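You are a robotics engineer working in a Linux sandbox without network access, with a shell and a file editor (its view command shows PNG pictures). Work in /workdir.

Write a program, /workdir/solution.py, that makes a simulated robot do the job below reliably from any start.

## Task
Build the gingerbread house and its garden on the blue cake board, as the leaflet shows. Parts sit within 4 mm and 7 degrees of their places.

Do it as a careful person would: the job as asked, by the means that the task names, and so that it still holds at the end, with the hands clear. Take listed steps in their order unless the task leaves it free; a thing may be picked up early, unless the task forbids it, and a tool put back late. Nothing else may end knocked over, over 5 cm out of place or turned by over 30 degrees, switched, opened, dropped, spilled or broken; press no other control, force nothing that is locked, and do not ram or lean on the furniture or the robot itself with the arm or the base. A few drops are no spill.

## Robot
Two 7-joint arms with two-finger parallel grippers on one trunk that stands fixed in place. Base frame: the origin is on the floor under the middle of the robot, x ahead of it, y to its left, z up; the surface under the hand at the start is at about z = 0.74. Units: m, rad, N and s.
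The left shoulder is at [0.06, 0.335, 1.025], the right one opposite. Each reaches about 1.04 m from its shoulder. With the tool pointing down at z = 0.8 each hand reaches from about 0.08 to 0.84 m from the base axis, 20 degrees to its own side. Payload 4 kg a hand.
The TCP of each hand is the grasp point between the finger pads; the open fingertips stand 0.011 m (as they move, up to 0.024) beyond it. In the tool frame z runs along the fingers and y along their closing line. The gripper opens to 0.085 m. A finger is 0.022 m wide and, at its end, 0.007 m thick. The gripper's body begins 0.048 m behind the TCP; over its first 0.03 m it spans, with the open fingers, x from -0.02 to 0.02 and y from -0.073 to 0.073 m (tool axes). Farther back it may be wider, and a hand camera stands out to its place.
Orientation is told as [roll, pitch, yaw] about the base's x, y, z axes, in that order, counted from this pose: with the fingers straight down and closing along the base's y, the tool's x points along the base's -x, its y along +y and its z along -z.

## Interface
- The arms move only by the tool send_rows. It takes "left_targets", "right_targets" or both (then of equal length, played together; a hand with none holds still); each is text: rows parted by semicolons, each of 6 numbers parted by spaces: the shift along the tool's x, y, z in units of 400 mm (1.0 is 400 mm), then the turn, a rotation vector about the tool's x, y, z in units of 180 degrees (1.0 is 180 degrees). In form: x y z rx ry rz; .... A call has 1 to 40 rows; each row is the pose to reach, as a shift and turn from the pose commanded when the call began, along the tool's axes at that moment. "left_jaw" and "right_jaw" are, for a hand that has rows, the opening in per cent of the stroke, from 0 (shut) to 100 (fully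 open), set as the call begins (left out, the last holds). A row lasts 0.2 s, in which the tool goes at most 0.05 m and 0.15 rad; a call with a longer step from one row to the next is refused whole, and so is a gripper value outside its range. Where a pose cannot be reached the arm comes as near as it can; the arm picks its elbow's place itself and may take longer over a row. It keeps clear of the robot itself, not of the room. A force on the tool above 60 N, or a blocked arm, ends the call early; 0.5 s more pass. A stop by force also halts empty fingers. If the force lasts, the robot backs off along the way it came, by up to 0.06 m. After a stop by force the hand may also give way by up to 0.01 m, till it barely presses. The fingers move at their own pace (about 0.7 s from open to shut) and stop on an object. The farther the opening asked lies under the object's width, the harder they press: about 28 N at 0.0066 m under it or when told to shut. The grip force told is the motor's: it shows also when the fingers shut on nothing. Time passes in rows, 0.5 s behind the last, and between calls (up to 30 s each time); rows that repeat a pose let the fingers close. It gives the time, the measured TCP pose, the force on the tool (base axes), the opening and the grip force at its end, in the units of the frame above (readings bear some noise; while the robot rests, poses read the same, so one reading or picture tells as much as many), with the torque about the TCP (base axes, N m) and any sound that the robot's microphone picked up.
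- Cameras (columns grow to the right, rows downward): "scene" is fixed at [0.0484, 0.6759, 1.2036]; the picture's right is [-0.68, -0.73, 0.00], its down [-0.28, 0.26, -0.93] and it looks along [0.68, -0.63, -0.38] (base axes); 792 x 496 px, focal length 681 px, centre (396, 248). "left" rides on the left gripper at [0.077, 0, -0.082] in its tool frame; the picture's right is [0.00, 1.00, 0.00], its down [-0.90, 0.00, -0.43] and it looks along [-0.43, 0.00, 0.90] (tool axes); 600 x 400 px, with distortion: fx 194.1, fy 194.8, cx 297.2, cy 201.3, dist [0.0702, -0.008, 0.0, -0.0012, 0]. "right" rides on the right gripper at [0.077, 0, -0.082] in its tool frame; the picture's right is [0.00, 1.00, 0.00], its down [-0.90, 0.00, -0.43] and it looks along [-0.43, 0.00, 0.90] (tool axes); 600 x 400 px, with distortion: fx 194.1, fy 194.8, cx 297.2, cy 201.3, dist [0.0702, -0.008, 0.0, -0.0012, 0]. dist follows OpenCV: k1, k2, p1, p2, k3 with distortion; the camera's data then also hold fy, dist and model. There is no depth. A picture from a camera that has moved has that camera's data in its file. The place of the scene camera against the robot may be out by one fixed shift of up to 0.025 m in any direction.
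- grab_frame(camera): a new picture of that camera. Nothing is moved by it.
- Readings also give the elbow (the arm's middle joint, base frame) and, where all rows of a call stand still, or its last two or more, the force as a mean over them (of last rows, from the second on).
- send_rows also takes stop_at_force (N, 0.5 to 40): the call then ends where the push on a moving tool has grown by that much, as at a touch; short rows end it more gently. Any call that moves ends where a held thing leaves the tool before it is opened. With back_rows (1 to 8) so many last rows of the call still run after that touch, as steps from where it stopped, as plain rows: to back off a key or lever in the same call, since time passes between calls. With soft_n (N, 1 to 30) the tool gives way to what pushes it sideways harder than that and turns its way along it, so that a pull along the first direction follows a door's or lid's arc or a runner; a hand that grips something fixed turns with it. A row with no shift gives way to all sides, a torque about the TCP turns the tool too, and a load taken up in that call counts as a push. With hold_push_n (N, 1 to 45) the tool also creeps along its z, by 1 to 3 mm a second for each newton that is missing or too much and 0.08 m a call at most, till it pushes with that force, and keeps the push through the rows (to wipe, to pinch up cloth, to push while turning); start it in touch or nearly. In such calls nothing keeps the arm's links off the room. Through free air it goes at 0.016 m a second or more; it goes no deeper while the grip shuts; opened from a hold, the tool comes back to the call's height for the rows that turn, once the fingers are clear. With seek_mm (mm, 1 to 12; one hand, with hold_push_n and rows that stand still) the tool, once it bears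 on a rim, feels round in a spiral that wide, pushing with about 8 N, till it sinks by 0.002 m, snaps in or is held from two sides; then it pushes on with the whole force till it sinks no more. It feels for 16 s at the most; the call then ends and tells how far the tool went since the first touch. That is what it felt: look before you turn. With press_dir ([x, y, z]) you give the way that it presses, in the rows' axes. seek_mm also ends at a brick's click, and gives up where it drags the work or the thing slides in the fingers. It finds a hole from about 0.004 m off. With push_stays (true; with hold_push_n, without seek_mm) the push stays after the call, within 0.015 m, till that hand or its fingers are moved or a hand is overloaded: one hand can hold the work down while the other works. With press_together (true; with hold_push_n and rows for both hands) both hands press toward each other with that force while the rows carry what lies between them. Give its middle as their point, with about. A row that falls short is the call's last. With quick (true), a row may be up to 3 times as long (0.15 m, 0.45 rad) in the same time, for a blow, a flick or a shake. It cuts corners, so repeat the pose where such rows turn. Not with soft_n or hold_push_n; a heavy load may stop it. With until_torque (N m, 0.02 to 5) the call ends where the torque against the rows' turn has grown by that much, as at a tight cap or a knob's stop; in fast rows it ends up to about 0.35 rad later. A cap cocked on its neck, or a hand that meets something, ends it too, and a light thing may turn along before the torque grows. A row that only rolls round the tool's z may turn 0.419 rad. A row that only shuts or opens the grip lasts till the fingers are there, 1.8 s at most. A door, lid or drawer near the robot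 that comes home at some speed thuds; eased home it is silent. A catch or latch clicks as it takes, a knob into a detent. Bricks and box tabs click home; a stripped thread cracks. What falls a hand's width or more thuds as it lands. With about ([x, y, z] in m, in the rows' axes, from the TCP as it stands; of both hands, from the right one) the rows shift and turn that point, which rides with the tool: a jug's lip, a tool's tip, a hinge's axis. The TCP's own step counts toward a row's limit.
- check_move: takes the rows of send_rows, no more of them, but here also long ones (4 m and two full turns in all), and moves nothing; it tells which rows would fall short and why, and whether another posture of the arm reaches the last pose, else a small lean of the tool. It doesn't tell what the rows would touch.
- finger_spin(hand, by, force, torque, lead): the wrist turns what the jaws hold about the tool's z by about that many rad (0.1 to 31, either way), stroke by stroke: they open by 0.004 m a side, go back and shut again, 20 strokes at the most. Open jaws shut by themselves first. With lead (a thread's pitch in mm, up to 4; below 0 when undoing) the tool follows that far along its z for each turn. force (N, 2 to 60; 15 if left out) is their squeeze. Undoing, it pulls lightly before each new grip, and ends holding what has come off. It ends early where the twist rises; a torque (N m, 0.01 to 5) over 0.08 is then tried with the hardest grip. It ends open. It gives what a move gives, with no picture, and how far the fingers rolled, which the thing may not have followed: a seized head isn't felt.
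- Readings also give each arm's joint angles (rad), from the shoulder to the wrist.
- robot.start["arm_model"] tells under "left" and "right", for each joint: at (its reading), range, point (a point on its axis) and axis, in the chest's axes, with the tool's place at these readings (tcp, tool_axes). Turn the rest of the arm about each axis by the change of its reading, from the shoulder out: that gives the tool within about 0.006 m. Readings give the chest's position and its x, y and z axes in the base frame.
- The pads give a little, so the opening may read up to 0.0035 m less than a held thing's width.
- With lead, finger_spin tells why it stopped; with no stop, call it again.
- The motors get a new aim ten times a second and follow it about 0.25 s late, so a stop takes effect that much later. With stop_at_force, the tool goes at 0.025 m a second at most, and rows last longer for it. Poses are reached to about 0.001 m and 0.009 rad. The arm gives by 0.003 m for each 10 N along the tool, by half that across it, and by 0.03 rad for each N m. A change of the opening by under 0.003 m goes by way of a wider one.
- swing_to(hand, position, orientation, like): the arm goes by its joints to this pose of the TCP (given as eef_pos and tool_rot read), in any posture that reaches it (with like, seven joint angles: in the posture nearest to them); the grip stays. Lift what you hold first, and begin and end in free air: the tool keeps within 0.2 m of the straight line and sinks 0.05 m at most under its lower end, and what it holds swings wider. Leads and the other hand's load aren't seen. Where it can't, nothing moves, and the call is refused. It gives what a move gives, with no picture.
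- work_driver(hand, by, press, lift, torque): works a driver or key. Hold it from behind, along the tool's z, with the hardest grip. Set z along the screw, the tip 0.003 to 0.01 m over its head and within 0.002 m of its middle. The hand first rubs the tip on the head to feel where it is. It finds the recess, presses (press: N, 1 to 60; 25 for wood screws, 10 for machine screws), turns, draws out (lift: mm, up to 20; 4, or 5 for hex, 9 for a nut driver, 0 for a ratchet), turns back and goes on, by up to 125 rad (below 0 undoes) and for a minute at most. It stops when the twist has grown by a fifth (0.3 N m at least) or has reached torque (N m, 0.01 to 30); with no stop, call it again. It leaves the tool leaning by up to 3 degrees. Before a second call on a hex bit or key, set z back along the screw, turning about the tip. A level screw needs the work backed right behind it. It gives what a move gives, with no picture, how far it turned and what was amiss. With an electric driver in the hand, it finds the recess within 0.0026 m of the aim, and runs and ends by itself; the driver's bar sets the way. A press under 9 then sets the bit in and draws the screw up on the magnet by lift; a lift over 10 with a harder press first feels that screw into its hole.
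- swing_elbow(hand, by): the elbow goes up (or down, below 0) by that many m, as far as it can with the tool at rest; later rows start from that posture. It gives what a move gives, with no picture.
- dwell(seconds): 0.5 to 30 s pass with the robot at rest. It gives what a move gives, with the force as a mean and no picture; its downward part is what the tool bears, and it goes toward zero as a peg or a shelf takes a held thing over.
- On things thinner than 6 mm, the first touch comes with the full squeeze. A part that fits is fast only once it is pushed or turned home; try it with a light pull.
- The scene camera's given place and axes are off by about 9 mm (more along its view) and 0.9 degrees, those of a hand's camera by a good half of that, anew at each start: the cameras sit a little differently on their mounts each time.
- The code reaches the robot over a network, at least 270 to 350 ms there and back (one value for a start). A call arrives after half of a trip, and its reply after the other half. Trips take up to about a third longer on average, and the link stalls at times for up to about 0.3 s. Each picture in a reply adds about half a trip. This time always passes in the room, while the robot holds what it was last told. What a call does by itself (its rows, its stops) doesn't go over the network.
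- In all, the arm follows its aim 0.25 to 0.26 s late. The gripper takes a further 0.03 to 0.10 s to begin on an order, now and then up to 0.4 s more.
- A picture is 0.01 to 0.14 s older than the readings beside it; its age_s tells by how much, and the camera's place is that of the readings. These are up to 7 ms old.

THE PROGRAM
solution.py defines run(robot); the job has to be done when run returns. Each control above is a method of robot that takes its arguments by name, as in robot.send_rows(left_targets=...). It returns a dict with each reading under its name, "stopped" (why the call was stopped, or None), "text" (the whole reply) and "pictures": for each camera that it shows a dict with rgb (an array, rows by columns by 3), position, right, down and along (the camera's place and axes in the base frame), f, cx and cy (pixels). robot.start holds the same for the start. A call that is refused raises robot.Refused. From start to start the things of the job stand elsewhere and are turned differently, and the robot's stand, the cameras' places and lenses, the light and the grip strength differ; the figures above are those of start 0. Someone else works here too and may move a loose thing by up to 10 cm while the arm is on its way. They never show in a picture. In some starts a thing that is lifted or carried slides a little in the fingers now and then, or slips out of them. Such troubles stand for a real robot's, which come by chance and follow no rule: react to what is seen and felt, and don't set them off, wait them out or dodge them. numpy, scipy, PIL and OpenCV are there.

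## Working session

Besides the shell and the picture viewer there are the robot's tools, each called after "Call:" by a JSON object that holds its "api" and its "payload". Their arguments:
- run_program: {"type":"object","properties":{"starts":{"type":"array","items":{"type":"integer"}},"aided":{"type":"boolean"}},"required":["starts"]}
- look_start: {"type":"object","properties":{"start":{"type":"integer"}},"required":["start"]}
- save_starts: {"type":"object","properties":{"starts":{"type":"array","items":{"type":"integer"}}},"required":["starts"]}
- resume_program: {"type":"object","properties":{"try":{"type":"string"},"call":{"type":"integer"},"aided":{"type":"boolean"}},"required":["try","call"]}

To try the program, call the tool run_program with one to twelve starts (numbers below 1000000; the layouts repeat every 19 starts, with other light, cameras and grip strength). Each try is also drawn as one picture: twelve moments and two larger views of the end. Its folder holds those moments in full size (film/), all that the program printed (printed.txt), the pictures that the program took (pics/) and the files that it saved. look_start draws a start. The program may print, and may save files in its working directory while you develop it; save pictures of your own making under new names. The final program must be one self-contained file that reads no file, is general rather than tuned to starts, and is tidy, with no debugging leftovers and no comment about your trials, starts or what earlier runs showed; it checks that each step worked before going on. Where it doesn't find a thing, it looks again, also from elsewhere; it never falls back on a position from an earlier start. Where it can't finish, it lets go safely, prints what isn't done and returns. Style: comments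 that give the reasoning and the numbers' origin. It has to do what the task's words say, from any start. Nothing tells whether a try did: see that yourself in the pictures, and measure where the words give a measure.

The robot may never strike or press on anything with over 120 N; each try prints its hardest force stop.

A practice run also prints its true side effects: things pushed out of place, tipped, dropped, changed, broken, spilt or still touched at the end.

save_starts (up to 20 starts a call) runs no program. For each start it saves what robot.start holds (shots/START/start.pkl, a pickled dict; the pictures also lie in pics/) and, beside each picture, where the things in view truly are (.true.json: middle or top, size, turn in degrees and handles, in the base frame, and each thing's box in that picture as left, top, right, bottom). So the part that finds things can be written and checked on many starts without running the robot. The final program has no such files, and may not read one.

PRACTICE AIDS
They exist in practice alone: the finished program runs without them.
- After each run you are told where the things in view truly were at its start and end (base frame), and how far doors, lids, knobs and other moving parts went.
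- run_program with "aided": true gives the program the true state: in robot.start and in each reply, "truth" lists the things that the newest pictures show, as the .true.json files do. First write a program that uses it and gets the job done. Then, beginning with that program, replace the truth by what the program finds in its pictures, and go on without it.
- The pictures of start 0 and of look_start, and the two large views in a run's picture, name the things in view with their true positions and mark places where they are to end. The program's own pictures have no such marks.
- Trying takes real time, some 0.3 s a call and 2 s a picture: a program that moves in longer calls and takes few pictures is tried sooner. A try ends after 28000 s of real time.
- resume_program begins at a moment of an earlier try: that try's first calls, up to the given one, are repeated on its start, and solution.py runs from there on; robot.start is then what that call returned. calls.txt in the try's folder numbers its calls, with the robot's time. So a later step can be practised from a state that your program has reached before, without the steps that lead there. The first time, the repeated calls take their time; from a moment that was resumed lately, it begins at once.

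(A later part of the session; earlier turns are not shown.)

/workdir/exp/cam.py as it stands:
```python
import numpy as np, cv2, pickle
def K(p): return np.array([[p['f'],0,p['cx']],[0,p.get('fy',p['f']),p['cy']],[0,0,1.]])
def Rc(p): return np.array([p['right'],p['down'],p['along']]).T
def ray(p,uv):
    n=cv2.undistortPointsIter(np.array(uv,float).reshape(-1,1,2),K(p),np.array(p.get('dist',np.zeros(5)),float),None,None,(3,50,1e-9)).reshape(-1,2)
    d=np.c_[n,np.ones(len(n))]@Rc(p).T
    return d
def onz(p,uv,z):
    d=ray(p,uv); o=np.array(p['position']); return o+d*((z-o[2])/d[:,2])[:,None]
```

Call:
{"api": "run_program", "payload": {"starts": [1,13,17], "aided": true}}

```text
start 1: the program ran to its end; ended at 112 s after 76 calls; force stops 0; side effects: none; picture: runs/005_start1/film.png
truly, at the start (base frame, m): blue cake board middle [0.595, 0.117, 0.752], turned 79.0 degrees; gingerbread door gable middle [0.596, 0.387, 0.797], turned -91.0 degrees; gingerbread window gable middle [0.661, 0.386, 0.797], turned -91.0 degrees; gingerbread wall middle [0.466, 0.389, 0.776], turned -91.0 degrees; forked tree half middle [0.467, 0.524, 0.78], turned -91.0 degrees; pointed tree half middle [0.597, 0.522, 0.795], turned -91.0 degrees; gingerbread fence middle [0.508, -0.179, 0.766], turned -81.0 degrees; gingerbread roof panel middle [0.637, -0.161, 0.77], turned -81.0 degrees; lollipop middle [0.56, -0.315, 0.756], turned 45.0 degrees; gingerbread wall middle [0.531, 0.388, 0.776], turned -91.0 degrees; forked tree half middle [0.532, 0.523, 0.78], turned -91.0 degrees; pointed tree half middle [0.662, 0.521, 0.795], turned -91.0 degrees; gingerbread fence middle [0.527, -0.302, 0.766], turned -81.0 degrees; gingerbread roof panel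 middle [0.732, -0.253, 0.763], turned 106.0 degrees; lollipop middle [0.588, -0.259, 0.76], turned -119.0 degrees; gingerbread gate middle [0.435, -0.164, 0.77], turned -81.0 degrees
truly, at the end (base frame, m): blue cake board middle [0.595, 0.117, 0.752], turned 79.0 degrees; gingerbread door gable middle [0.596, 0.387, 0.797], turned -91.0 degrees; gingerbread window gable middle [0.661, 0.386, 0.797], turned -91.0 degrees; gingerbread wall middle [0.466, 0.389, 0.776], turned -91.0 degrees; forked tree half middle [0.467, 0.524, 0.78], turned -91.0 degrees; pointed tree half middle [0.597, 0.522, 0.795], turned -91.0 degrees; gingerbread fence middle [0.508, -0.179, 0.766], turned -81.0 degrees; gingerbread roof panel middle [0.637, -0.161, 0.77], turned -81.0 degrees; lollipop middle [0.56, -0.315, 0.756], turned 45.0 degrees; gingerbread wall middle [0.531, 0.388, 0.776], turned -91.0 degrees; forked tree half middle [0.532, 0.523, 0.78], turned -91.0 degrees; pointed tree half middle [0.662, 0.521, 0.795], turned -91.0 degrees; gingerbread fence middle [0.527, -0.302, 0.766], turned -81.0 degrees; gingerbread roof panel middle [0.732, -0.253, 0.763], turned 106.0 degrees; lollipop middle [0.588, -0.259, 0.76], turned -119.0 degrees; gingerbread gate middle [0.435, -0.164, 0.77], turned -81.0 degrees
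0.806] F [0.1, -0.1, 0.0] w 0.085
go right [0.5658 0.1178 0.861 ] err [-0.5 -0.1  1. ] 0.0035 stop None pics [] t 88.6 real 0.8 q [0.66, 1.077, -0.22, 0.686, 0.195, 1.4, -0.799] F [0.1, -0.1, 0.7] w 0.085
go right [0.5658 0.1178 0.859 ] err [-0.4 -0.4  0.8] 0.0035 stop None pics [] t 89.7 real 0.9 q [0.66, 1.077, -0.218, 0.691, 0.195, 1.393, -0.801] F [-0.3, 0.7, -0.3] w 0.085
go right [0.5658 0.1178 0.857 ] err [-0.2 -0.1  1.4] 0.0035 stop None pics [] t 90.7 real 0.7 q [0.66, 1.079, -0.218, 0.693, 0.195, 1.389, -0.801] F [-0.4, 0.0, 0.2] w 0.085
go right [0.5658 0.1178 0.853 ] err [-0.1 -0.4  1. ] 0.0054 stop None pics [] t 92.0 real 1.7 q [0.658, 1.08, -0.218, 0.702, 0.195, 1.377, -0.801] F [-0.1, -0.1, 0.1] w 0.085
go right [0.5658 0.1178 0.845 ] err [-0.7 -0.5  1. ] 0.0049 stop None pics [] t 93.4 real 1.0 q [0.658, 1.087, -0.216, 0.714, 0.195, 1.361, -0.803] F [-0.5, 1.0, -0.1] w 0.085
go right [0.5658 0.1178 0.837 ] err [-0.6 -0.2  1. ] 0.0035 stop None pics [] t 94.8 real 1.0 q [0.658, 1.094, -0.215, 0.724, 0.195, 1.344, -0.805] F [0.0, 0.2, 0.3] w 0.085
go right [0.5663 0.1183 0.837 ] err [-1.1 -0.6  1.4] 0.0035 stop None pics [] t 95.9 real 0.8 q [0.658, 1.093, -0.215, 0.724, 0.195, 1.344, -0.805] F [-0.3, 0.1, -0.2] w 0.085
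go right [0.5668 0.1188 0.837 ] err [-0.4 -0.7 -0.1] 0.004 stop None pics [] t 97.0 real 1.3 q [0.658, 1.1, -0.215, 0.716, 0.195, 1.347, -0.803] F [-0.2, -0.5, 1.0] w 0.085
go right [0.5673 0.1193 0.837 ] err [-0.6  0.1  0.6] 0.0035 stop None pics [] t 98.0 real 0.7 q [0.66, 1.101, -0.215, 0.707, 0.195, 1.351, -0.803] F [-0.1, 0.5, 0.2] w 0.085
go right [0.5668 0.1188 0.837 ] err [-0.3 -0.9  0.3] 0.0035 stop None pics [] t 99.1 real 0.7 q [0.658, 1.1, -0.215, 0.716, 0.195, 1.346, -0.803] F [0.7, -0.1, 0.0] w 0.085
go right [0.5663 0.1183 0.837 ] err [-0.5 -0.9  0. ] 0.004 stop None pics [] t 100.3 real 0.9 q [0.658, 1.096, -0.215, 0.723, 0.195, 1.342, -0.803] F [-1.0, -0.3, -0.9] w 0.085
go right [0.5658 0.1178 0.837 ] err [ 0.2 -0.1  0. ] 0.0035 stop None pics [] t 101.4 real 0.8 q [0.658, 1.098, -0.215, 0.721, 0.195, 1.342, -0.803] F [0.2, 0.4, -0.8] w 0.085
go right [0.595 0.117 0.832] err [-0.8  0.4  0.7] 0.0028 stop None pics [] t 107.9 real 6.1 q [0.731, 0.93, -0.314, 1.351, 1.129, 0.798, 1.471] F [0.3, 0.0, -1.0] w 0.085
snap 7 right board real 1.8
go right [ 0.42 -0.38  1.03] err [ 0.4 -1.8 -0.1] 0.0041 stop None pics [] t 112.2 real 3.6 q [-0.862, 0.257, -0.894, 1.721, 0.208, 1.26, 3.061] F [0.4, -0.8, -0.3] w 0.085

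start 13: the program ran to its end; ended at 109 s after 76 calls; force stops 0; side effects: none; picture: runs/005_start13/film.png
truly, at the start (base frame, m): blue cake board middle [0.572, 0.089, 0.752], turned -1.0 degrees; gingerbread door gable middle [0.583, 0.325, 0.797], turned -92.0 degrees; gingerbread window gable middle [0.648, 0.322, 0.797], turned -92.0 degrees; gingerbread wall middle [0.453, 0.33, 0.776], turned -92.0 degrees; forked tree half middle [0.459, 0.465, 0.78], turned -92.0 degrees; pointed tree half middle [0.589, 0.459, 0.795], turned -92.0 degrees; gingerbread fence middle [0.548, -0.127, 0.766], turned -88.0 degrees; gingerbread roof panel middle [0.678, -0.125, 0.77], turned -88.0 degrees; lollipop middle [0.469, -0.342, 0.748], turned -37.0 degrees; gingerbread wall middle [0.518, 0.327, 0.776], turned -92.0 degrees; forked tree half middle [0.524, 0.462, 0.78], turned -92.0 degrees; pointed tree half middle [0.654, 0.457, 0.795], turned -92.0 degrees; gingerbread fence middle [0.552, -0.251, 0.766], turned -88.0 degrees; gingerbread roof panel middle [0.726, -0.263, 0.769], turned 82.0 degrees; lollipop middle [0.412, -0.332, 0.748], turned -170.0 degrees; gingerbread gate middle [0.478, -0.103, 0.77], turned -88.0 degrees
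truly, at the end (base frame, m): blue cake board middle [0.572, 0.089, 0.752], turned -1.0 degrees; gingerbread door gable middle [0.583, 0.325, 0.797], turned -92.0 degrees; gingerbread window gable middle [0.648, 0.322, 0.797], turned -92.0 degrees; gingerbread wall middle [0.453, 0.33, 0.776], turned -92.0 degrees; forked tree half middle [0.459, 0.465, 0.78], turned -92.0 degrees; pointed tree half middle [0.589, 0.459, 0.795], turned -92.0 degrees; gingerbread fence middle [0.548, -0.127, 0.766], turned -88.0 degrees; gingerbread roof panel middle [0.678, -0.125, 0.77], turned -88.0 degrees; lollipop middle [0.469, -0.342, 0.748], turned -37.0 degrees; gingerbread wall middle [0.518, 0.327, 0.776], turned -92.0 degrees; forked tree half middle [0.524, 0.462, 0.78], turned -92.0 degrees; pointed tree half middle [0.654, 0.457, 0.795], turned -92.0 degrees; gingerbread fence middle [0.552, -0.251, 0.766], turned -88.0 degrees; gingerbread roof panel middle [0.726, -0.263, 0.769], turned 82.0 degrees; lollipop middle [0.412, -0.332, 0.748], turned -170.0 degrees; gingerbread gate middle [0.478, -0.103, 0.77], turned -88.0 degrees
-0.5, 0.2, -0.1] w 0.085
go right [0.5422 0.0886 0.8626] err [ 0.4  0.1 -0.2] 0.0038 stop None pics [] t 86.2 real 0.8 q [0.702, 0.942, -0.026, 0.955, 0.023, 1.243, -0.726] F [0.2, 0.2, -0.2] w 0.085
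go right [0.5422 0.0886 0.8606] err [ 0.2 -0.3 -0.6] 0.0038 stop None pics [] t 87.2 real 0.8 q [0.702, 0.944, -0.026, 0.956, 0.023, 1.237, -0.726] F [-0.8, -0.2, 0.2] w 0.085
go right [0.5422 0.0886 0.8586] err [ 0.2 -0.1 -0.5] 0.0038 stop None pics [] t 88.3 real 0.8 q [0.702, 0.946, -0.026, 0.96, 0.023, 1.232, -0.726] F [-0.5, -0.8, 0.3] w 0.085
go right [0.5422 0.0886 0.8546] err [ 0.3  0.  -0.3] 0.0038 stop None pics [] t 89.5 real 1.5 q [0.702, 0.951, -0.026, 0.965, 0.023, 1.225, -0.726] F [0.2, 0.3, 0.0] w 0.085
go right [0.5422 0.0886 0.8466] err [ 1.4 -0.7 -0.8] 0.0038 stop None pics [] t 90.9 real 1.1 q [0.689, 0.96, -0.052, 0.972, 0.045, 1.206, -0.737] F [-0.6, -0.1, 0.4] w 0.085
go right [0.5422 0.0886 0.8386] err [ 1.  -0.5  0.2] 0.0046 stop None pics [] t 92.3 real 1.1 q [0.691, 0.967, -0.051, 0.983, 0.044, 1.189, -0.738] F [0.0, -0.1, 0.2] w 0.085
go right [0.5427 0.0891 0.8386] err [ 0.2 -1.  -0.1] 0.0038 stop None pics [] t 93.3 real 1.0 q [0.691, 0.967, -0.051, 0.983, 0.044, 1.19, -0.738] F [-0.6, -0.9, 0.7] w 0.085
go right [0.5432 0.0896 0.8386] err [ 0.4 -0.5 -0.2] 0.0038 stop None pics [] t 94.3 real 0.8 q [0.691, 0.97, -0.051, 0.977, 0.044, 1.192, -0.738] F [0.3, -0.4, -0.2] w 0.085
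go right [0.5437 0.0901 0.8386] err [ 0.6 -0.5 -0.3] 0.0038 stop None pics [] t 95.3 real 1.5 q [0.691, 0.972, -0.051, 0.972, 0.044, 1.196, -0.738] F [-0.7, 0.2, 0.6] w 0.085
go right [0.5432 0.0896 0.8386] err [ 1.1  0.  -0.1] 0.0038 stop None pics [] t 96.3 real 0.8 q [0.691, 0.972, -0.051, 0.972, 0.044, 1.196, -0.738] F [-0.2, -0.1, -0.4] w 0.085
go right [0.5427 0.0891 0.8386] err [ 1.2 -0.2 -0.2] 0.0038 stop None pics [] t 97.3 real 0.8 q [0.691, 0.97, -0.051, 0.977, 0.044, 1.192, -0.738] F [-0.4, 0.1, -0.5] w 0.085
go right [0.5422 0.0886 0.8386] err [ 0.6 -0.2 -0.1] 0.0038 stop None pics [] t 98.3 real 0.7 q [0.691, 0.967, -0.051, 0.983, 0.044, 1.189, -0.738] F [-0.6, 0.1, 0.3] w 0.085
go right [0.572 0.089 0.832] err [ 1.2 -0.1 -0.2] 0.0052 stop None pics [] t 104.5 real 4.8 q [0.763, 0.857, -0.227, 1.506, 1.141, 0.705, 1.386] F [-0.2, 0.0, -0.1] w 0.085
snap 7 right board real 2.0
go right [ 0.42 -0.38  1.03] err [ 0.4 -2.1 -0.6] 0.0057 stop None pics [] t 108.7 real 3.2 q [-0.862, 0.255, -0.892, 1.724, 0.206, 1.255, 3.067] F [0.1, 0.3, 0.1] w 0.085

start 17: the program ran to its end; ended at 106 s after 76 calls; force stops 0; side effects: none; picture: runs/005_start17/film.png
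truly, at the start (base frame, m): blue cake board middle [0.73, 0.102, 0.752], turned 89.0 degrees; gingerbread door gable middle [0.716, 0.365, 0.797], turned -104.0 degrees; gingerbread window gable middle [0.78, 0.349, 0.797], turned -104.0 degrees; gingerbread wall middle [0.59, 0.396, 0.776], turned -104.0 degrees; forked tree half middle [0.622, 0.527, 0.78], turned -104.0 degrees; pointed tree half middle [0.748, 0.496, 0.795], turned -104.0 degrees; gingerbread fence middle [0.617, -0.176, 0.766], turned -91.0 degrees; gingerbread roof panel middle [0.747, -0.181, 0.77], turned -91.0 degrees; lollipop middle [0.528, -0.371, 0.751], turned -29.0 degrees; gingerbread wall middle [0.653, 0.38, 0.776], turned -104.0 degrees; forked tree half middle [0.685, 0.511, 0.78], turned -104.0 degrees; pointed tree half middle [0.812, 0.481, 0.795], turned -104.0 degrees; gingerbread fence middle [0.614, -0.3, 0.766], turned -91.0 degrees; gingerbread roof panel middle [0.825, -0.324, 0.763], turned -155.0 degrees; lollipop middle [0.596, -0.411, 0.748], turned -9.0 degrees; gingerbread gate middle [0.547, -0.149, 0.77], turned -91.0 degrees
truly, at the end (base frame, m): blue cake board middle [0.73, 0.102, 0.752], turned 89.0 degrees; gingerbread door gable middle [0.716, 0.365, 0.797], turned -104.0 degrees; gingerbread window gable middle [0.78, 0.349, 0.797], turned -104.0 degrees; gingerbread wall middle [0.59, 0.396, 0.776], turned -104.0 degrees; forked tree half middle [0.622, 0.527, 0.78], turned -104.0 degrees; gingerbread fence middle [0.617, -0.176, 0.766], turned -91.0 degrees; gingerbread roof panel middle [0.747, -0.181, 0.77], turned -91.0 degrees; lollipop middle [0.528, -0.371, 0.751], turned -29.0 degrees; gingerbread wall middle [0.653, 0.38, 0.776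], turned -104.0 degrees; gingerbread fence middle [0.614, -0.3, 0.766], turned -91.0 degrees; gingerbread roof panel middle [0.825, -0.324, 0.763], turned -155.0 degrees; lollipop middle [0.596, -0.411, 0.748], turned -9.0 degrees; gingerbread gate middle [0.547, -0.149, 0.77], turned -91.0 degrees; gingerbread chimney middle [0.578, -0.055, 0.763], turned -35.0 degrees; cooling rack middle [0.7, 0.422, 0.748], turned -104.0 degrees; cooling rack middle [0.665, -0.239, 0.751], turned -91.0 degrees
-0.391, 0.042, 0.403, 1.703, 1.358] F [-0.3, -0.8, -0.9] w 0.085
go right [0.7   0.102 0.862] err [-13.3 -51.3  -1.6] 1.734 stop None pics [] t 85.0 real 2.4 q [0.548, 1.368, -0.337, 0.024, 0.353, 1.709, 1.18] F [-0.3, -0.5, -0.2] w 0.085
go right [0.6867 0.0507 0.8584] err [ 0.  -0.5 -0.3] 0.002 stop None pics [] t 86.1 real 1.0 q [0.539, 1.347, -0.342, 0.084, 0.356, 1.674, 1.168] F [0.4, 0.1, 0.7] w 0.085
go right [0.6867 0.0507 0.8564] err [0.7 0.7 0. ] 0.0 stop None pics [] t 87.3 real 1.0 q [0.546, 1.368, -0.34, 0.04, 0.356, 1.695, 1.176] F [0.2, 0.1, -0.5] w 0.085
go right [0.6867 0.0507 0.8524] err [-0.2  0.8 -0.6] 0.0046 stop None pics [] t 88.5 real 1.5 q [0.539, 1.351, -0.361, 0.096, 0.374, 1.662, 1.162] F [0.6, -0.4, -0.6] w 0.085
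go right [0.6867 0.0507 0.8444] err [0.4 0.4 0.4] 0.003 stop None pics [] t 89.9 real 1.3 q [0.531, 1.344, -0.361, 0.141, 0.372, 1.628, 1.154] F [0.6, 0.4, -0.1] w 0.085
go right [0.6867 0.0507 0.8364] err [ 0.7 -0.1  0.3] 0.003 stop None pics [] t 91.4 real 1.0 q [0.524, 1.337, -0.361, 0.183, 0.372, 1.593, 1.147] F [0.2, -0.5, 0.4] w 0.085
go right [0.6872 0.0512 0.8364] err [ 0.4  0.5 -0.5] 0.0046 stop None pics [] t 92.4 real 0.7 q [0.529, 1.347, -0.361, 0.159, 0.372, 1.606, 1.15] F [-0.2, -0.6, -0.5] w 0.085
go right [0.6877 0.0517 0.8364] err [0.8 0.9 0.1] 0.003 stop None pics [] t 93.5 real 0.7 q [0.532, 1.358, -0.36, 0.134, 0.372, 1.62, 1.155] F [0.5, 0.1, 1.0] w 0.085
go right [0.6882 0.0522 0.8364] err [ 0.3  0.1 -0.3] 0.0028 stop None pics [] t 94.5 real 1.4 q [0.532, 1.358, -0.36, 0.134, 0.372, 1.62, 1.155] F [0.0, -0.7, -0.4] w 0.085
go right [0.6877 0.0517 0.8364] err [ 0.8  0.6 -0.2] 0.0028 stop None pics [] t 95.5 real 0.9 q [0.532, 1.358, -0.36, 0.134, 0.372, 1.62, 1.155] F [-0.1, -0.1, -0.3] w 0.085
go right [0.6872 0.0512 0.8364] err [-0.1  0.3 -0.1] 0.0028 stop None pics [] t 96.6 real 0.7 q [0.525, 1.34, -0.361, 0.178, 0.372, 1.597, 1.145] F [-0.6, 0.1, 0.1] w 0.085
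go right [0.6867 0.0507 0.8364] err [ 0.  -0.1  0.1] 0.0028 stop None pics [] t 97.6 real 0.9 q [0.522, 1.33, -0.361, 0.201, 0.372, 1.585, 1.141] F [0.4, 0.4, -0.3] w 0.085
go right [0.73  0.102 0.832] err [-0.8  0.7 -1.1] 0.0029 stop None pics [] t 101.1 real 2.3 q [0.635, 1.098, -0.222, 0.934, 0.855, 0.794, 1.932] F [-0.5, -0.2, 0.2] w 0.085
snap 7 right board real 2.0
go right [ 0.42 -0.38  1.03] err [-0.7 -0.6 -0.5] 0.005 stop None pics [] t 105.7 real 3.3 q [-0.86, 0.255, -0.894, 1.724, 0.208, 1.26, 3.056] F [0.7, 0.4, 0.2] w 0.085
```

```bash
cd /workdir; ls -la --time-style=full-iso runs/*/printed.txt; cat runs/005*/out.txt; echo; tail -32 runs/007*/out.txt
```

```text
-rw-r--r-- 1 agent agent  8957 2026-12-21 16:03:39.638867670 +0000 runs/003_start4/printed.txt
-rw-r--r-- 1 agent agent 21096 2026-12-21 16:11:59.170884886 +0000 runs/004_start4/printed.txt
-rw-r--r-- 1 agent agent 12004 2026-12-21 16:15:43.310974482 +0000 runs/005_start1/printed.txt
-rw-r--r-- 1 agent agent 11991 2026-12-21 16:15:46.127349727 +0000 runs/005_start13/printed.txt
-rw-r--r-- 1 agent agent 11942 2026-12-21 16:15:49.042892809 +0000 runs/005_start17/printed.txt
left corr0 [-0.7  0.1  0.4] [-0.   4.   0.2]
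left corr1 [0.5 0.  0.4] [-3.  -5.   0.2]
left corr2 [ 0.  -0.2  0.1] [ 0.   5.  -1.8]
left final [ 0.  -0.3  0.4] [ 3.  -7.  -1.8]
left down2 [ 0.3  0.1 -0.5] [ 4.  -4.   0.2]
left down2 [ 0.3  0.1 -0.4] [ 4.  -4.   0.2]
left down4 [ 0.4  0.  -0.5] [ 4.  -4.   0.2]
left down8 [ 0.5  0.1 -1. ] [ 4.  -4.   0.2]
left down8 [ 0.4 -1.3 -0.9] [ 4.  -4.   0.2]
left side0.5 [ 0.6 -0.7 -0.6] [ 4.  -4.   0.2]
left side0.5 [ 0.4 -0.1 -0.4] [ 4.  -4.   0.2]
left side0.5 [-0.1 -0.7 -0.4] [ 4.  -4.   0.2]
left side-0.5 [ 0.4 -0.2 -0.4] [ 4.  -4.   0.2]
left side-0.5 [ 0.9  0.3 -0.4] [ 4.  -4.   0.2]
left side-0.5 [ 1.  -0.1 -0.6] [ 4.  -4.   0.2]
left corr0 [ 0.7 -0.3  0.8] [-3.  -2.  -1.6]
left corr1 [-0.2  0.1 -0.8] [-3.   0.  -3.6]
left corr2 [-0.2  0.  -0.3] [7.  5.  5.6]
left final [-0.1  0.2  0.2] [-4.   0.  -3.6]
left down2 [-0.2  0.2  0. ] [-4.   0.  -3.6]
left down2 [0.  0.2 1.2] [-4.   0.  -3.6]
left down4 [0.  0.2 0.9] [-4.   0.  -3.6]
left down8 [ 0.  -0.1  0.5] [-4.   0.  -3.6]
left down8 [ 0.  -0.2  0.6] [-4.   0.  -3.6]
left side0.5 [0.  0.4 0. ] [-4.   0.  -3.6]
left side0.5 [-0.4 -0.3  0.2] [-4.   0.  -3.6]
left side0.5 [0.7 0.1 0. ] [-4.   0.  -3.6]
left side-0.5 [-0.2 -0.5  0.1] [-4.   0.  -3.6]
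left side-0.5 [0.4 0.2 0. ] [-4.   0.  -3.6]
left side-0.5 [ 0.5 -0.1  0.2] [-4.   0.  -3.6]
right corr0 [-0.5 -0.5  1. ] [-3.   1.   1.8]
right corr1 [ 0.5  0.1 -1.4] [ 4.  -2.  -1.2]
right corr2 [-0.9 -0.4  0. ] [ 2.  -2.  -1.2]
right final [0.3 0.2 0. ] [-5.   3.  -2.2]
right down2 [0.8 0.  0.1] [-5.   1.  -2.2]
right down2 [0.6 0.2 0.6] [-5.   1.  -2.2]
right down4 [0.5 0.4 0.8] [-5.   1.  -2.2]
right down8 [-0.1  1.7  0.6] [-7.   3.  -2.2]
right down8 [0.  0.5 1.1] [-5.   2.  -1.2]
right side0.5 [0.  1.3 1.2] [-5.   2.  -1.2]
right side0.5 [-0.3  1.4  1.3] [-5.   2.  -1.2]
right side0.5 [0.4 1.4 1.1] [-5.   2.  -1.2]
right side-0.5 [0.7 0.9 1.3] [-5.   2.  -1.2]
right side-0.5 [ 0.4  0.7 -0.4] [-5.   2.  -0.2]
right side-0.5 [0.9 1.4 0.6] [-5.   2.  -1.2]
right corr0 [-1.1  0.   1.4] [ 5.  -0.  -3.6]
right corr1 [ 0.1 -0.3 -0.4] [-3.   5.   0.4]
right corr2 [ 0.2 -0.5  0. ] [ 0.  -8.   0.4]
right final [0.3 0.7 0. ] [-3.   3.  -0.6]
right down2 [ 0.4  0.4 -0.2] [-3.   3.  -0.6]
right down2 [0.6 0.7 0.4] [-3.   3.  -0.6]
right down4 [0.7 0.4 0. ] [-3.   3.  -2.6]
right down8 [0.1 0.3 0. ] [-5.   5.  -0.6]
right down8 [0.2 0.6 0. ] [-3.   3.  -0.6]
right side0.5 [-0.3  0.2  0.4] [-3.   3.  -0.6]
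right side0.5 [ 0.4  0.1 -1.1] [-3.   5.  -0.6]
right side0.5 [ 0.2  0.9 -0.4] [-3.   3.  -0.6]
right side-0.5 [ 0.5 -0.1 -0.7] [-3.   3.  -0.6]
right side-0.5 [ 0.3 -0.1 -1. ] [-3.   5.  -0.6]
right side-0.5 [ 1.   0.7 -1. ] [-3.   3.  -0.6]left corr0 [0.  0.1 0.6] [-0.   2.   2.2]
left corr1 [ 0.6 -0.8 -0.5] [ 0.   2.  -1.8]
left corr2 [-0.4  0.5  0.5] [0.  0.  0.2]
left final [-0.5  0.5 -0.8] [-0.   2.   0.2]
left down2 [-0.5  0.5 -0.3] [-0.   2.   0.2]
left down2 [-0.4  0.3 -0.2] [-0.   2.   0.2]
left down4 [-0.1  0.2 -0.1] [0.  0.  0.2]
left down8 [-0.4  0.3  0.2] [ 0.   2.  -1.8]
left down8 [ 0.5 -0.3 -0.5] [-0.   2.   0.2]
left side0.5 [ 0.1 -0.8 -0.2] [0.  0.  0.2]
left side0.5 [ 0.4 -0.4 -0.2] [0.  0.  0.2]
left side0.5 [ 0.7 -0.1 -0.2] [0.  0.  0.2]
left side-0.5 [-0.9  0.2 -0.4] [ 0.   2.  -1.8]
left side-0.5 [-0.2  0.8 -0.4] [0.  0.  0.2]
left side-0.5 [ 0.5 -0.3 -0.4] [ 0.   0.  -1.8]
left corr0 [ 0.1 -0.9 -0.8] [-3.   2.   3.6]
left corr1 [0.1 0.6 0.5] [ 4.  -5.  -0.6]
left corr2 [-0.4 -0.1  0.7] [-2.   2.   0.4]
left final [ 0.3  0.5 -0.6] [-2.   2.   0.4]
left down2 [ 0.1  0.5 -0.9] [-2.   2.   0.4]
left down2 [-0.5  1.4 -1. ] [-2.   2.  -1.6]
left down4 [-0.4 -0.3 -0.6] [-2.   2.   0.4]
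left down8 [-0.3  0.  -1.3] [-2.   4.  -1.6]
left down8 [ 0.2 -0.1 -0.8] [-2.   2.  -1.6]
left side0.5 [ 0.3  0.  -0.3] [-2.   2.   0.4]
left side0.5 [ 0.8  0.1 -0.5] [-2.   2.   0.4]
left side0.5 [ 0.2 -0.4 -0.7] [-2.   2.  -1.6]
left side-0.5 [ 0.7  0.1 -0.7] [-2.   2.  -1.6]
left side-0.5 [ 0.3  0.  -0.8] [-2.   2.  -1.6]
left side-0.5 [ 0.8  0.5 -0.7] [-2.   2.  -1.6]
right corr0 [ 0.6  0.2 -0.7] [ 2.  -3.  -3.2]
right corr1 [-0.2 -0.3  0.8] [-2.   2.  -0.2]
right corr2 [ 0.2 -0.2 -0.5] [-4.   2.  -0.2]
right final [0.  0.7 0.1] [ 2.  -3.  -0.2]
right down2 [0.1 0.5 0. ] [ 2.  -3.  -0.2]
right down2 [ 0.2  0.6 -0.3] [ 2.  -3.  -0.2]
right down4 [-0.5  0.2  0.6] [ 3.  -3.  -0.2]
right down8 [-1.3 -0.3 -0.1] [ 2.  -3.  -0.2]
right down8 [-0.3  0.7  0. ] [ 2.  -3.  -0.2]
right side0.5 [-0.2  1.  -0.4] [ 3.  -3.  -0.2]
right side0.5 [-0.6  0.3 -0.3] [ 3.  -3.  -0.2]
right side0.5 [-0.4  0.5  0. ] [ 2.  -3.  -0.2]
right side-0.5 [-1.1  1.   0.3] [ 3.  -3.  -0.2]
right side-0.5 [-0.2  0.   0.5] [ 3.  -3.  -0.2]
right side-0.5 [0.2 0.7 0.4] [ 3.  -3.  -0.2]
right corr0 [-0.3 -0.9  0.1] [ 3.  -2.  -5.6]
right corr1 [ 0.2  0.8 -0.4] [-4.   5.   6.6]
right corr2 [-0.1  0.5 -0.3] [ 2.  -2.  -1.6]
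right final [ 0.6 -0.3  0.4] [ 2.  -2.  -1.6]
right down2 [ 0.4 -0.7  0. ] [ 2.  -2.  -1.6]
right down2 [ 0.4 -0.5  0.1] [ 2.  -2.  -1.6]
right down4 [ 0.5 -0.4  0.3] [ 2.  -2.  -1.6]
right down8 [ 1.6 -1.1 -0.2] [ 2.  -2.  -1.6]
right down8 [ 1.2 -0.9  0.8] [ 3.  -2.  -1.6]
right side0.5 [ 0.4 -1.4  0.5] [ 2.  -2.  -1.6]
right side0.5 [ 0.6 -0.9  0.4] [ 2.  -2.  -1.6]
right side0.5 [ 0.8 -0.9  0.3] [ 2.  -2.  -1.6]
right side-0.5 [ 1.3 -0.4  0.5] [ 2.  -2.  -1.6]
right side-0.5 [ 1.4 -0.6  0.4] [ 2.  -2.  -1.6]
right side-0.5 [ 0.8 -0.6  0.5] [ 2.  -2.  -1.6]left corr0 [-0.1 -0.1  0.1] [ 2.  -2.  -3.8]
left corr1 [0.  0.2 0. ] [ 0.  -3.   5.2]
left corr2 [0.  0.2 0. ] [-0.  -4.  -3.8]
left final [ 0.1 -0.2 -0.2] [-3.   9.  -4.8]
left down2 [ 0.5 -0.1 -0.3] [-3.   9.  -3.8]
left down2 [ 0.2 -0.1 -0.4] [-3.   9.  -3.8]
left down4 [ 0.  -0.1 -0.2] [-3.  11.  -3.8]
left down8 [ 0.7 -0.6 -0.9] [-3.   9.  -3.8]
left down8 [ 0.8  0.3 -0.5] [-3.   9.  -3.8]
left side0.5 [ 0.2 -0.4 -0.2] [-3.   9.  -3.8]
left side0.5 [0.1 0.2 0. ] [-3.   9.  -3.8]
left side0.5 [-0.4 -0.5 -0.1] [-3.   9.  -3.8]
left side-0.5 [0.1 0.  0. ] [-3.   9.  -3.8]
left side-0.5 [0.5 0.4 0.1] [-3.   9.  -3.8]
left side-0.5 [ 0.4 -0.5  0. ] [-3.   9.  -3.8]
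left corr0 [-0.2 -0.1 -0.2] [-0.  -5.  -1.6]
left corr1 [ 0.2  0.5 -0.4] [ 5.   3.  -3.6]
left corr2 [ 0.3 -0.7  1.2] [-7.  -2.   5.6]
left final [ 0.1  0.3 -0.9] [ 5.   4.  -3.6]
left down2 [-0.1  0.2 -0.7] [ 5.   4.  -3.6]
left down2 [ 0.1  0.5 -0.6] [ 5.   4.  -3.6]
left down4 [ 0.1  0.3 -0.3] [ 5.   4.  -3.6]
left down8 [-0.2  0.4 -0.6] [ 5.   4.  -3.6]
left down8 [-0.3  0.6 -0.7] [ 5.   4.  -3.6]
left side0.5 [-0.2  1.  -0.6] [ 5.   4.  -3.6]
left side0.5 [ 0.7  0.8 -0.9] [ 5.   4.  -3.6]
left side0.5 [ 0.2  0.3 -0.7] [ 5.   4.  -3.6]
left side-0.5 [ 0.7  0.8 -0.8] [ 5.   4.  -3.6]
left side-0.5 [ 0.6  0.4 -0.7] [ 5.   4.  -3.6]
left side-0.5 [-0.1  0.4 -0.5] [ 5.   4.  -3.6]
right corr0 [-41.8 -85.7  28.9] [   1.6  -13.3 1458.8]
right corr1 [-40.9 -83.5  28.3] [  -4.   -18.9 1395.8]
right corr2 [-41.1 -80.5  25.2] [  -5.5  -20.9 1339.8]
right final [-40.2 -77.6  24.9] [  -6.1  -25.9 1280.9]
right down2 [-40.6 -77.6  24.1] [  -5.2  -25.3 1280.9]
right down2 [-40.4 -77.7  24. ] [  -6.5  -23.6 1280.9]
right down4 [-40.  -77.7  24.6] [  -6.5  -23.6 1282.9]
right down8 [-39.8 -78.   24.2] [  -5.9  -24.4 1281.9]
right down8 [-40.1 -77.6  24.5] [  -6.5  -23.6 1281.9]
right side0.5 [-40.5 -77.1  23.2] [  -6.5  -23.6 1282.9]
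right side0.5 [-40.8 -77.7  23.7] [  -6.5  -23.6 1282.9]
right side0.5 [-39.9 -77.5  23.5] [  -6.5  -23.6 1282.9]
right side-0.5 [-39.3 -77.1  23.8] [  -6.5  -23.6 1282.9]
right side-0.5 [-40.  -77.4  24.1] [  -5.6  -22.9 1280.9]
right side-0.5 [-40.  -77.6  23.8] [  -5.6  -22.9 1282.9]
right corr0 [-10.3 -63.9  -0.6] [ -31.7  -21.9 2312.6]
right corr1 [-11.6 -58.7  -0.9] [ -38.   -26.8 2087.6]
right corr2 [-12.1 -55.5  -1.5] [ -33.7  -33.5 1911.4]
right final [-13.3 -51.3  -1.6] [ -33.9  -39.9 1733.3]
right down2 [-13.3 -51.8  -1.9] [ -35.6  -38.4 1733.3]
right down2 [-12.6 -50.6  -1.6] [ -33.9  -39.9 1733.3]
right down4 [-13.5 -50.5  -2.2] [ -32.7  -34.9 1732.4]
right down8 [-12.9 -50.9  -1.2] [ -34.1  -36.6 1732.3]
right down8 [-12.6 -51.4  -1.3] [ -34.1  -36.6 1732.3]
right side0.5 [-12.9 -50.8  -2.1] [ -32.6  -35.  1734.4]
right side0.5 [-12.5 -50.4  -1.5] [ -34.1  -36.7 1734.3]
right side0.5 [-13.  -51.2  -1.9] [ -34.1  -36.7 1733.3]
right side-0.5 [-12.5 -50.7  -1.8] [ -34.1  -36.7 1733.3]
right side-0.5 [-13.4 -51.   -1.7] [ -34.1  -36.7 1733.3]
right side-0.5 [-13.3 -51.4  -1.5] [ -34.1  -36.7 1733.3]tail: cannot open 'runs/007*/out.txt' for reading: No such file or directory
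```

```bash
cd /workdir
cat >> exp/cam.py <<'EOF'
from scipy.spatial.transform import Rotation as Rot
def proj(p,X,he=np.zeros(6)):
    R=Rc(p); o=np.array(p['position'])+R@he[:3]; R=R@Rot.from_rotvec(he[3:]).as_matrix()
    c=(X-o)@R; x=c[...,0]/c[...,2]; y=c[...,1]/c[...,2]; r2=x*x+y*y
    k1,k2,p1,p2,k3=p.get('dist',np.zeros(5)); g=1+k1*r2+k2*r2**2
    return np.stack([p['f']*(x*g+2*p1*x*y+p2*(r2+2*x*x))+p['cx'],p.get('fy',p['f'])*(y*g+p1*(r2+2*y*y)+2*p2*x*y)+p['cy']],-1)
def ortho(p,o,u,v,ur,vr,res,he=np.zeros(6)):
    U,V=np.meshgrid(np.arange(*ur,res),np.arange(vr[1],vr[0],-res))
    uv=proj(p,np.array(o)+U[...,None]*np.array(u)+V[...,None]*np.array(v),he).astype(np.float32)
    return cv2.remap(p['rgb'],uv[...,0],uv[...,1],cv2.INTER_CUBIC)
def grid(im,ur,vr,res,step=0.01):
    im=im.copy()
    for a in np.arange(np.ceil(ur[0]/step-1e-6),ur[1]/step):
        x=int(round((a*step-ur[0])/res)); 
        for b in np.arange(np.ceil(vr[0]/step-1e-6),vr[1]/step):
            y=int(round((vr[1]-b*step)/res)); cv2.circle(im,(x,y),1,(255,0,255) if (a%5 or b%5) else (0,255,0),-1)
        if a%2==0: cv2.putText(im,'%d'%round(a*step*1000),(x-10,12),0,0.4,(0,0,0),1)
    for b in np.arange(np.ceil(vr[0]/step-1e-6),vr[1]/step):
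        if b%2==0: cv2.putText(im,'%d'%round(b*step*1000),(0,int((vr[1]-b*step)/res)+4),0,0.4,(0,0,0),1)
    return im
def pics(run,tag=None):
    L=pickle.load(open(f'/workdir/runs/{run}/log.pkl','rb'))['log']
    return [dict(l['reply']['pictures'][l['cam']],cam=l['cam'],tag=l['tag'],last=l['last']) for l in L if tag is None or l['tag'].startswith(tag)]
EOF
python3 -c "
import sys; sys.path.insert(0,'exp')
from cam import *
P=pics('003_start4','board')
a=np.radians(-77); u=[np.cos(a),np.sin(a),0]; v=[-np.sin(a),np.cos(a),0]
ur=(-.16,.16); vr=(-.11,.11)
im=grid(ortho(P[1],[.549,-.011,.753],u,v,ur,vr,.00022),ur,vr,.00022)
cv2.imwrite('tmp/a.png',im[...,::-1])
"
```

```text
(no output)
```

View /workdir/tmp/a.png

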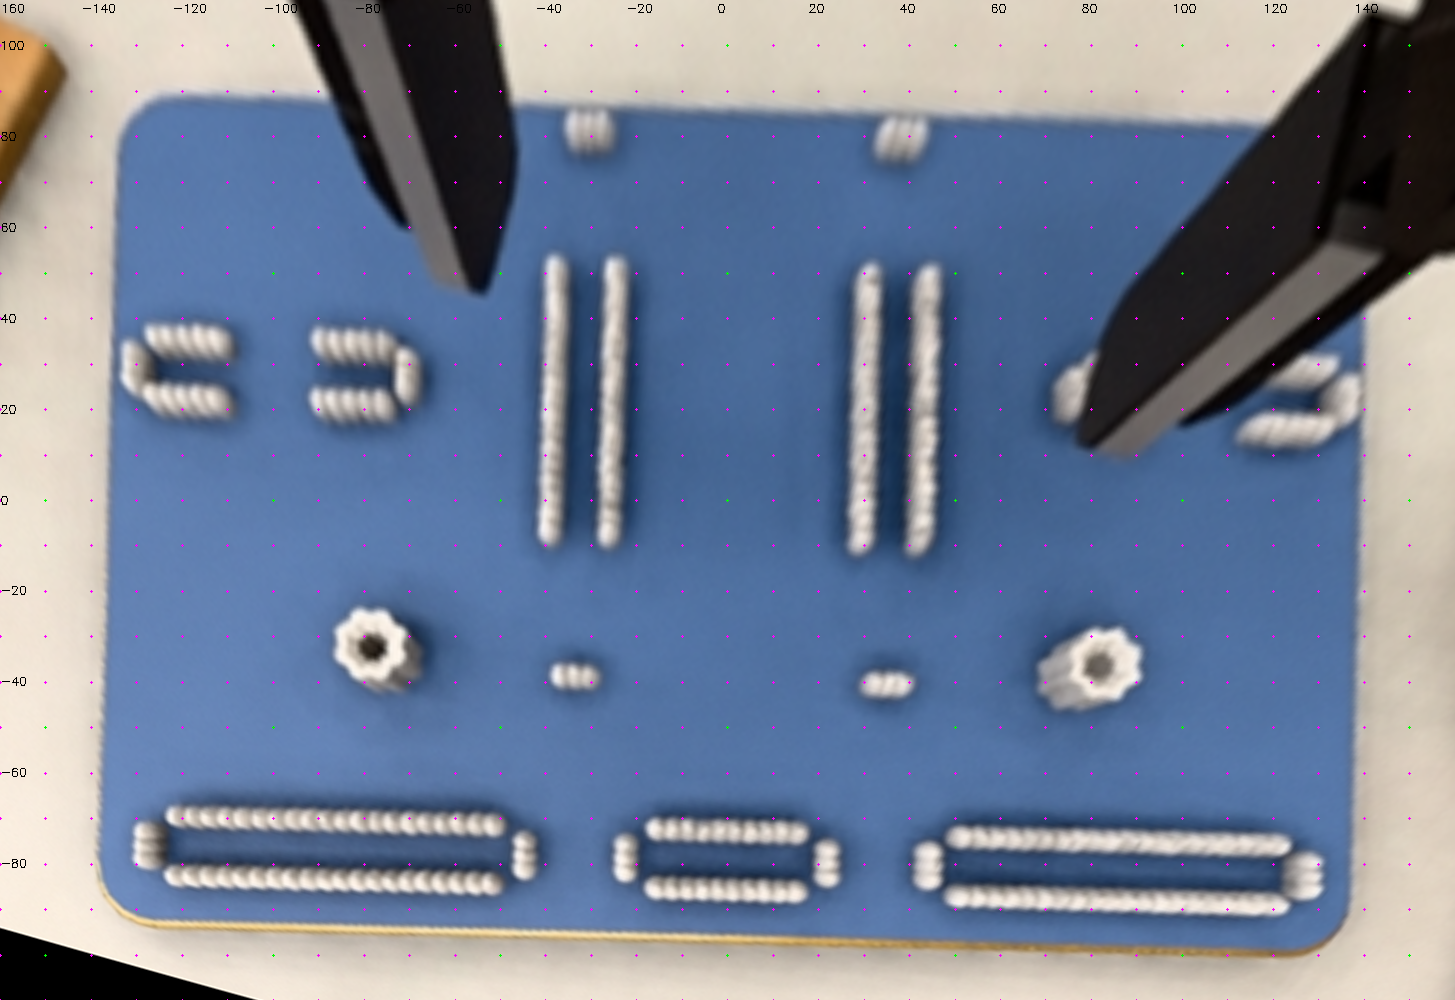

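```bash
cd /workdir; cat > exp/fitboard.py <<'EOF'
import sys; sys.path.insert(0,'/workdir/exp')
from cam import *
from scipy.optimize import least_squares
def contour(p):
    im=cv2.GaussianBlur(p['rgb'].astype(np.float32),(0,0),0.6)
    Dm=im[...,2]-im[...,0]
    blue=(Dm>0.15*(im[...,2]+im[...,0]))&(Dm>25)
    n,lab,st,_=cv2.connectedComponentsWithStats(blue.astype(np.uint8)); keep=st[:,4]>600; keep[0]=0
    near=cv2.dilate(keep[lab].astype(np.uint8),np.ones((5,5)))>0
    hi=cv2.blur(cv2.dilate(Dm,np.ones((5,5))),(3,3)); lo=cv2.blur(cv2.erode(Dm,np.ones((5,5))),(3,3))
    S=Dm-(hi+np.maximum(lo,-15))/2
    dark=cv2.dilate((im.max(2)<60).astype(np.uint8),np.ones((9,9)))>0
    ok=near&~dark&(hi-lo>35)&(lo<0.35*hi)
    pts=[]
    y,x=np.nonzero((S[:,:-1]*S[:,1:]<0)&ok[:,:-1]); pts.append(np.c_[x+S[y,x]/(S[y,x]-S[y,x+1]),y])
    y,x=np.nonzero((S[:-1]*S[1:]<0)&ok[:-1]); pts.append(np.c_[x,y+S[y,x]/(S[y,x]-S[y+1,x])])
    return np.vstack(pts)
G=dict(L=145,W=95,rc=12,wu=36,wg=6.8,wv0=-10,wv1=52,sv0=-42,sv1=84,sl=2.7,r=2.8,z0=3,z1=7.5,zs=5,fv=-83,fg=6.8,f0=52,f1=126,fs0=46,fs1=133,g1=16,gs=23,tu=107,tv=26,t0=12,t1=25,ts=31,ru=82,rv=-38,rr=8,rz=15,tg=6.8,rq=2.8)
def caps(g):
    C=[]
    def rail(a,b,z1,r):
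        for z in (g['z0'],z1): C.append([*a,z,*b,z,r])
    for s in (-1,1):
        for e in (-1,1):
            rail((s*g['wu']+e*g['wg'],g['wv0']),(s*g['wu']+e*g['wg'],g['wv1']),g['z1'],g['r'])
            rail((s*g['f0'],g['fv']+e*g['fg']),(s*g['f1'],g['fv']+e*g['fg']),g['z1'],g['r'])
            for k in (-1,1): rail((s*g['tu']+k*g['t0'],g['tv']+e*g['tg']),(s*g['tu']+k*g['t1'],g['tv']+e*g['tg']),g['z1'],g['r'])
            rail((s*g['tu']+e*g['ts'],g['tv']-g['sl']),(s*g['tu']+e*g['ts'],g['tv']+g['sl']),g['zs'],g['rq'])
        rail((-g['g1'],g['fv']+s*g['fg']),(g['g1'],g['fv']+s*g['fg']),g['z1'],g['r'])
        for v in ('sv0','sv1'): rail((s*g['wu']-g['sl'],g[v]),(s*g['wu']+g['sl'],g[v]),g['zs'],g['rq'])
        for u in ('fs0','fs1','gs'): rail((s*g[u],g['fv']-g['sl']),(s*g[u],g['fv']+g['sl']),g['zs'],g['rq'])
    return np.array(C)
def segd(o,d,a,b):
    e=b-a; w=a-o
    e=e-d*(e*d).sum(-1,keepdims=True); w=w-d*(w*d).sum(-1,keepdims=True)
    t=np.clip(-(w*e).sum(-1)/((e*e).sum(-1)+1e-9),0,1)
    return np.linalg.norm(w+e*t[...,None],axis=-1)
def rays(p,n,he,bp):
    R=Rc(p); o=np.array(p['position'])*1000+R@he[:3]; R=R@Rot.from_rotvec(he[3:]/1000).as_matrix()
    Rb=Rot.from_rotvec([bp[3]/1000,bp[4]/1000,0]).as_matrix()@Rot.from_rotvec([0,0,bp[5]/1000]).as_matrix()
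    return (o-bp[:3])@Rb, n@R.T@Rb
def allres(o,d,g,idx=None):
    C=caps(g); h=o-d*(o[2]/d[:,2])[:,None]
    q=np.abs(h[:,:2])-[g['L']-g['rc'],g['W']-g['rc']]
    out=np.linalg.norm(np.maximum(q,0),axis=1)+np.minimum(q.max(1),0)-g['rc']
    rng=np.linalg.norm(h-o,axis=1); out=out*np.abs(d[:,2])**.5
    a=h[:,:2]-[0,0]; a=np.c_[np.abs(a[:,0]),a[:,1]]; sg=np.sign(h[:,0])
    A=np.c_[sg*g['ru'],np.full(len(d),g['rv'])]-h[:,:2]; e=d[:,:2]/d[:,2:]*g['rz']
    t=np.clip((A*e).sum(1)/(e*e).sum(1),0,1); ring=(np.linalg.norm(A-e*t[:,None],axis=1)-g['rr'])*np.abs(d[:,2])**.5
    if idx is None:
        r=segd(o,d[:,None],C[None,:,:3],C[None,:,3:6])-C[:,6]; r=np.c_[r,ring]; idx=r.argmin(1); rm=r.min(1)
        idx[np.abs(out)<np.abs(rm)]=-1
    j=np.clip(idx,0,len(C)-1); r=segd(o,d,C[j,:3],C[j,3:6])-C[j,6]
    return np.where(idx<0,out,np.where(idx==len(C),ring,r))/rng*194,idx
def fit(P,bp,free,G=G,hes=None,nmax=700,sched=(8,5,3,2,1,.7,.5,.5,.5)):
    rs=np.random.default_rng(0); N=[]
    for p in P:
        c=contour(p); c=c[rs.permutation(len(c))[:nmax]]; n=ray(p,c)@Rc(p); N.append(n/np.linalg.norm(n,axis=1)[:,None])
    x=np.r_[np.zeros(12) if hes is None else hes,bp,[G[k] for k in free]]
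    def un(x): return dict(G,**dict(zip(free,x[18:])))
    def he(x,p): return x[:6] if p['cam']=='left' else x[6:12]
    for sc in sched:
        I=[allres(*rays(p,n,he(x,p),x[12:18]),un(x)) for p,n in zip(P,N)]
        K_=[np.abs(r)<3*sc for r,_ in I]
        def f(x):
            g=un(x); return np.concatenate([allres(*rays(p,n[k],he(x,p),x[12:18]),g,i[k])[0] for p,n,(_,i),k in zip(P,N,I,K_)]+[x[:12]/np.tile([50,50,50,100,100,100],2),x[15:17]*1,(x[18:]-[G[k] for k in free])*(.02 if sc<2.5 else 1)])
        x=least_squares(f,x,loss='cauchy',f_scale=sc,max_nfev=4,diff_step=None).x
    print('inl',np.mean(np.concatenate(K_)).round(2),'med per view',[np.median(np.abs(r[k])).round(2).item() for (r,_),k in zip(I,K_)])
    print('he',x[:12].round(2),'board',x[12:17].round(2),np.degrees(x[17]/1000).round(2))
    return x,un(x)
if __name__=='__main__':
    P=pics('003_start4','board')+pics('004_start4','board')
    x,g=fit(P,[549,-11,748,0,0,np.radians(-77)*1000],list(G),sched=(8,6,5,4,3,3,2,2,1,1,.7,.5,.5,.5))
    print({k:round(float(v),2) for k,v in g.items()}); pickle.dump((x,g),open('tmp/b4.pkl','wb'))
EOF
time python3 exp/fitboard.py
```

```text
inl 0.88 med per view [0.31, 0.21, 0.37, 0.23, 0.4, 0.35, 0.13, 0.25, 0.3, 0.26, 0.28, 0.18, 0.23, 0.24, 0.36, 0.36, 0.42, 0.25, 0.22, 0.3, 0.48, 0.26, 0.22, 0.3, 0.51]
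he [  1.83   1.58  -8.67  -3.85   8.54 -17.43  -1.87   1.46   5.48 -14.17
   2.97  -4.05] board [ 5.4902e+02 -1.0300e+01  7.4995e+02  2.3000e-01 -4.3000e-01] -77.39
{'L': 147.36, 'W': 97.47, 'rc': 13.79, 'wu': 35.94, 'wg': 6.53, 'wv0': -9.42, 'wv1': 60.06, 'sv0': -39.08, 'sv1': 88.37, 'sl': 56.1, 'r': 0.98, 'z0': -0.85, 'z1': 9.6, 'zs': 9.15, 'fv': -80.54, 'fg': 8.01, 'f0': 49.86, 'f1': 131.19, 'fs0': 46.83, 'fs1': 133.3, 'g1': 19.99, 'gs': 23.99, 'tu': 107.93, 'tv': 29.63, 't0': 1.76, 't1': 29.38, 'ts': 32.08, 'ru': 80.24, 'rv': -34.86, 'rr': 7.57, 'rz': 13.67, 'tg': 7.1, 'rq': 0.86}
real	1m29.775s
user	1m38.209s
sys	0m0.884s
```

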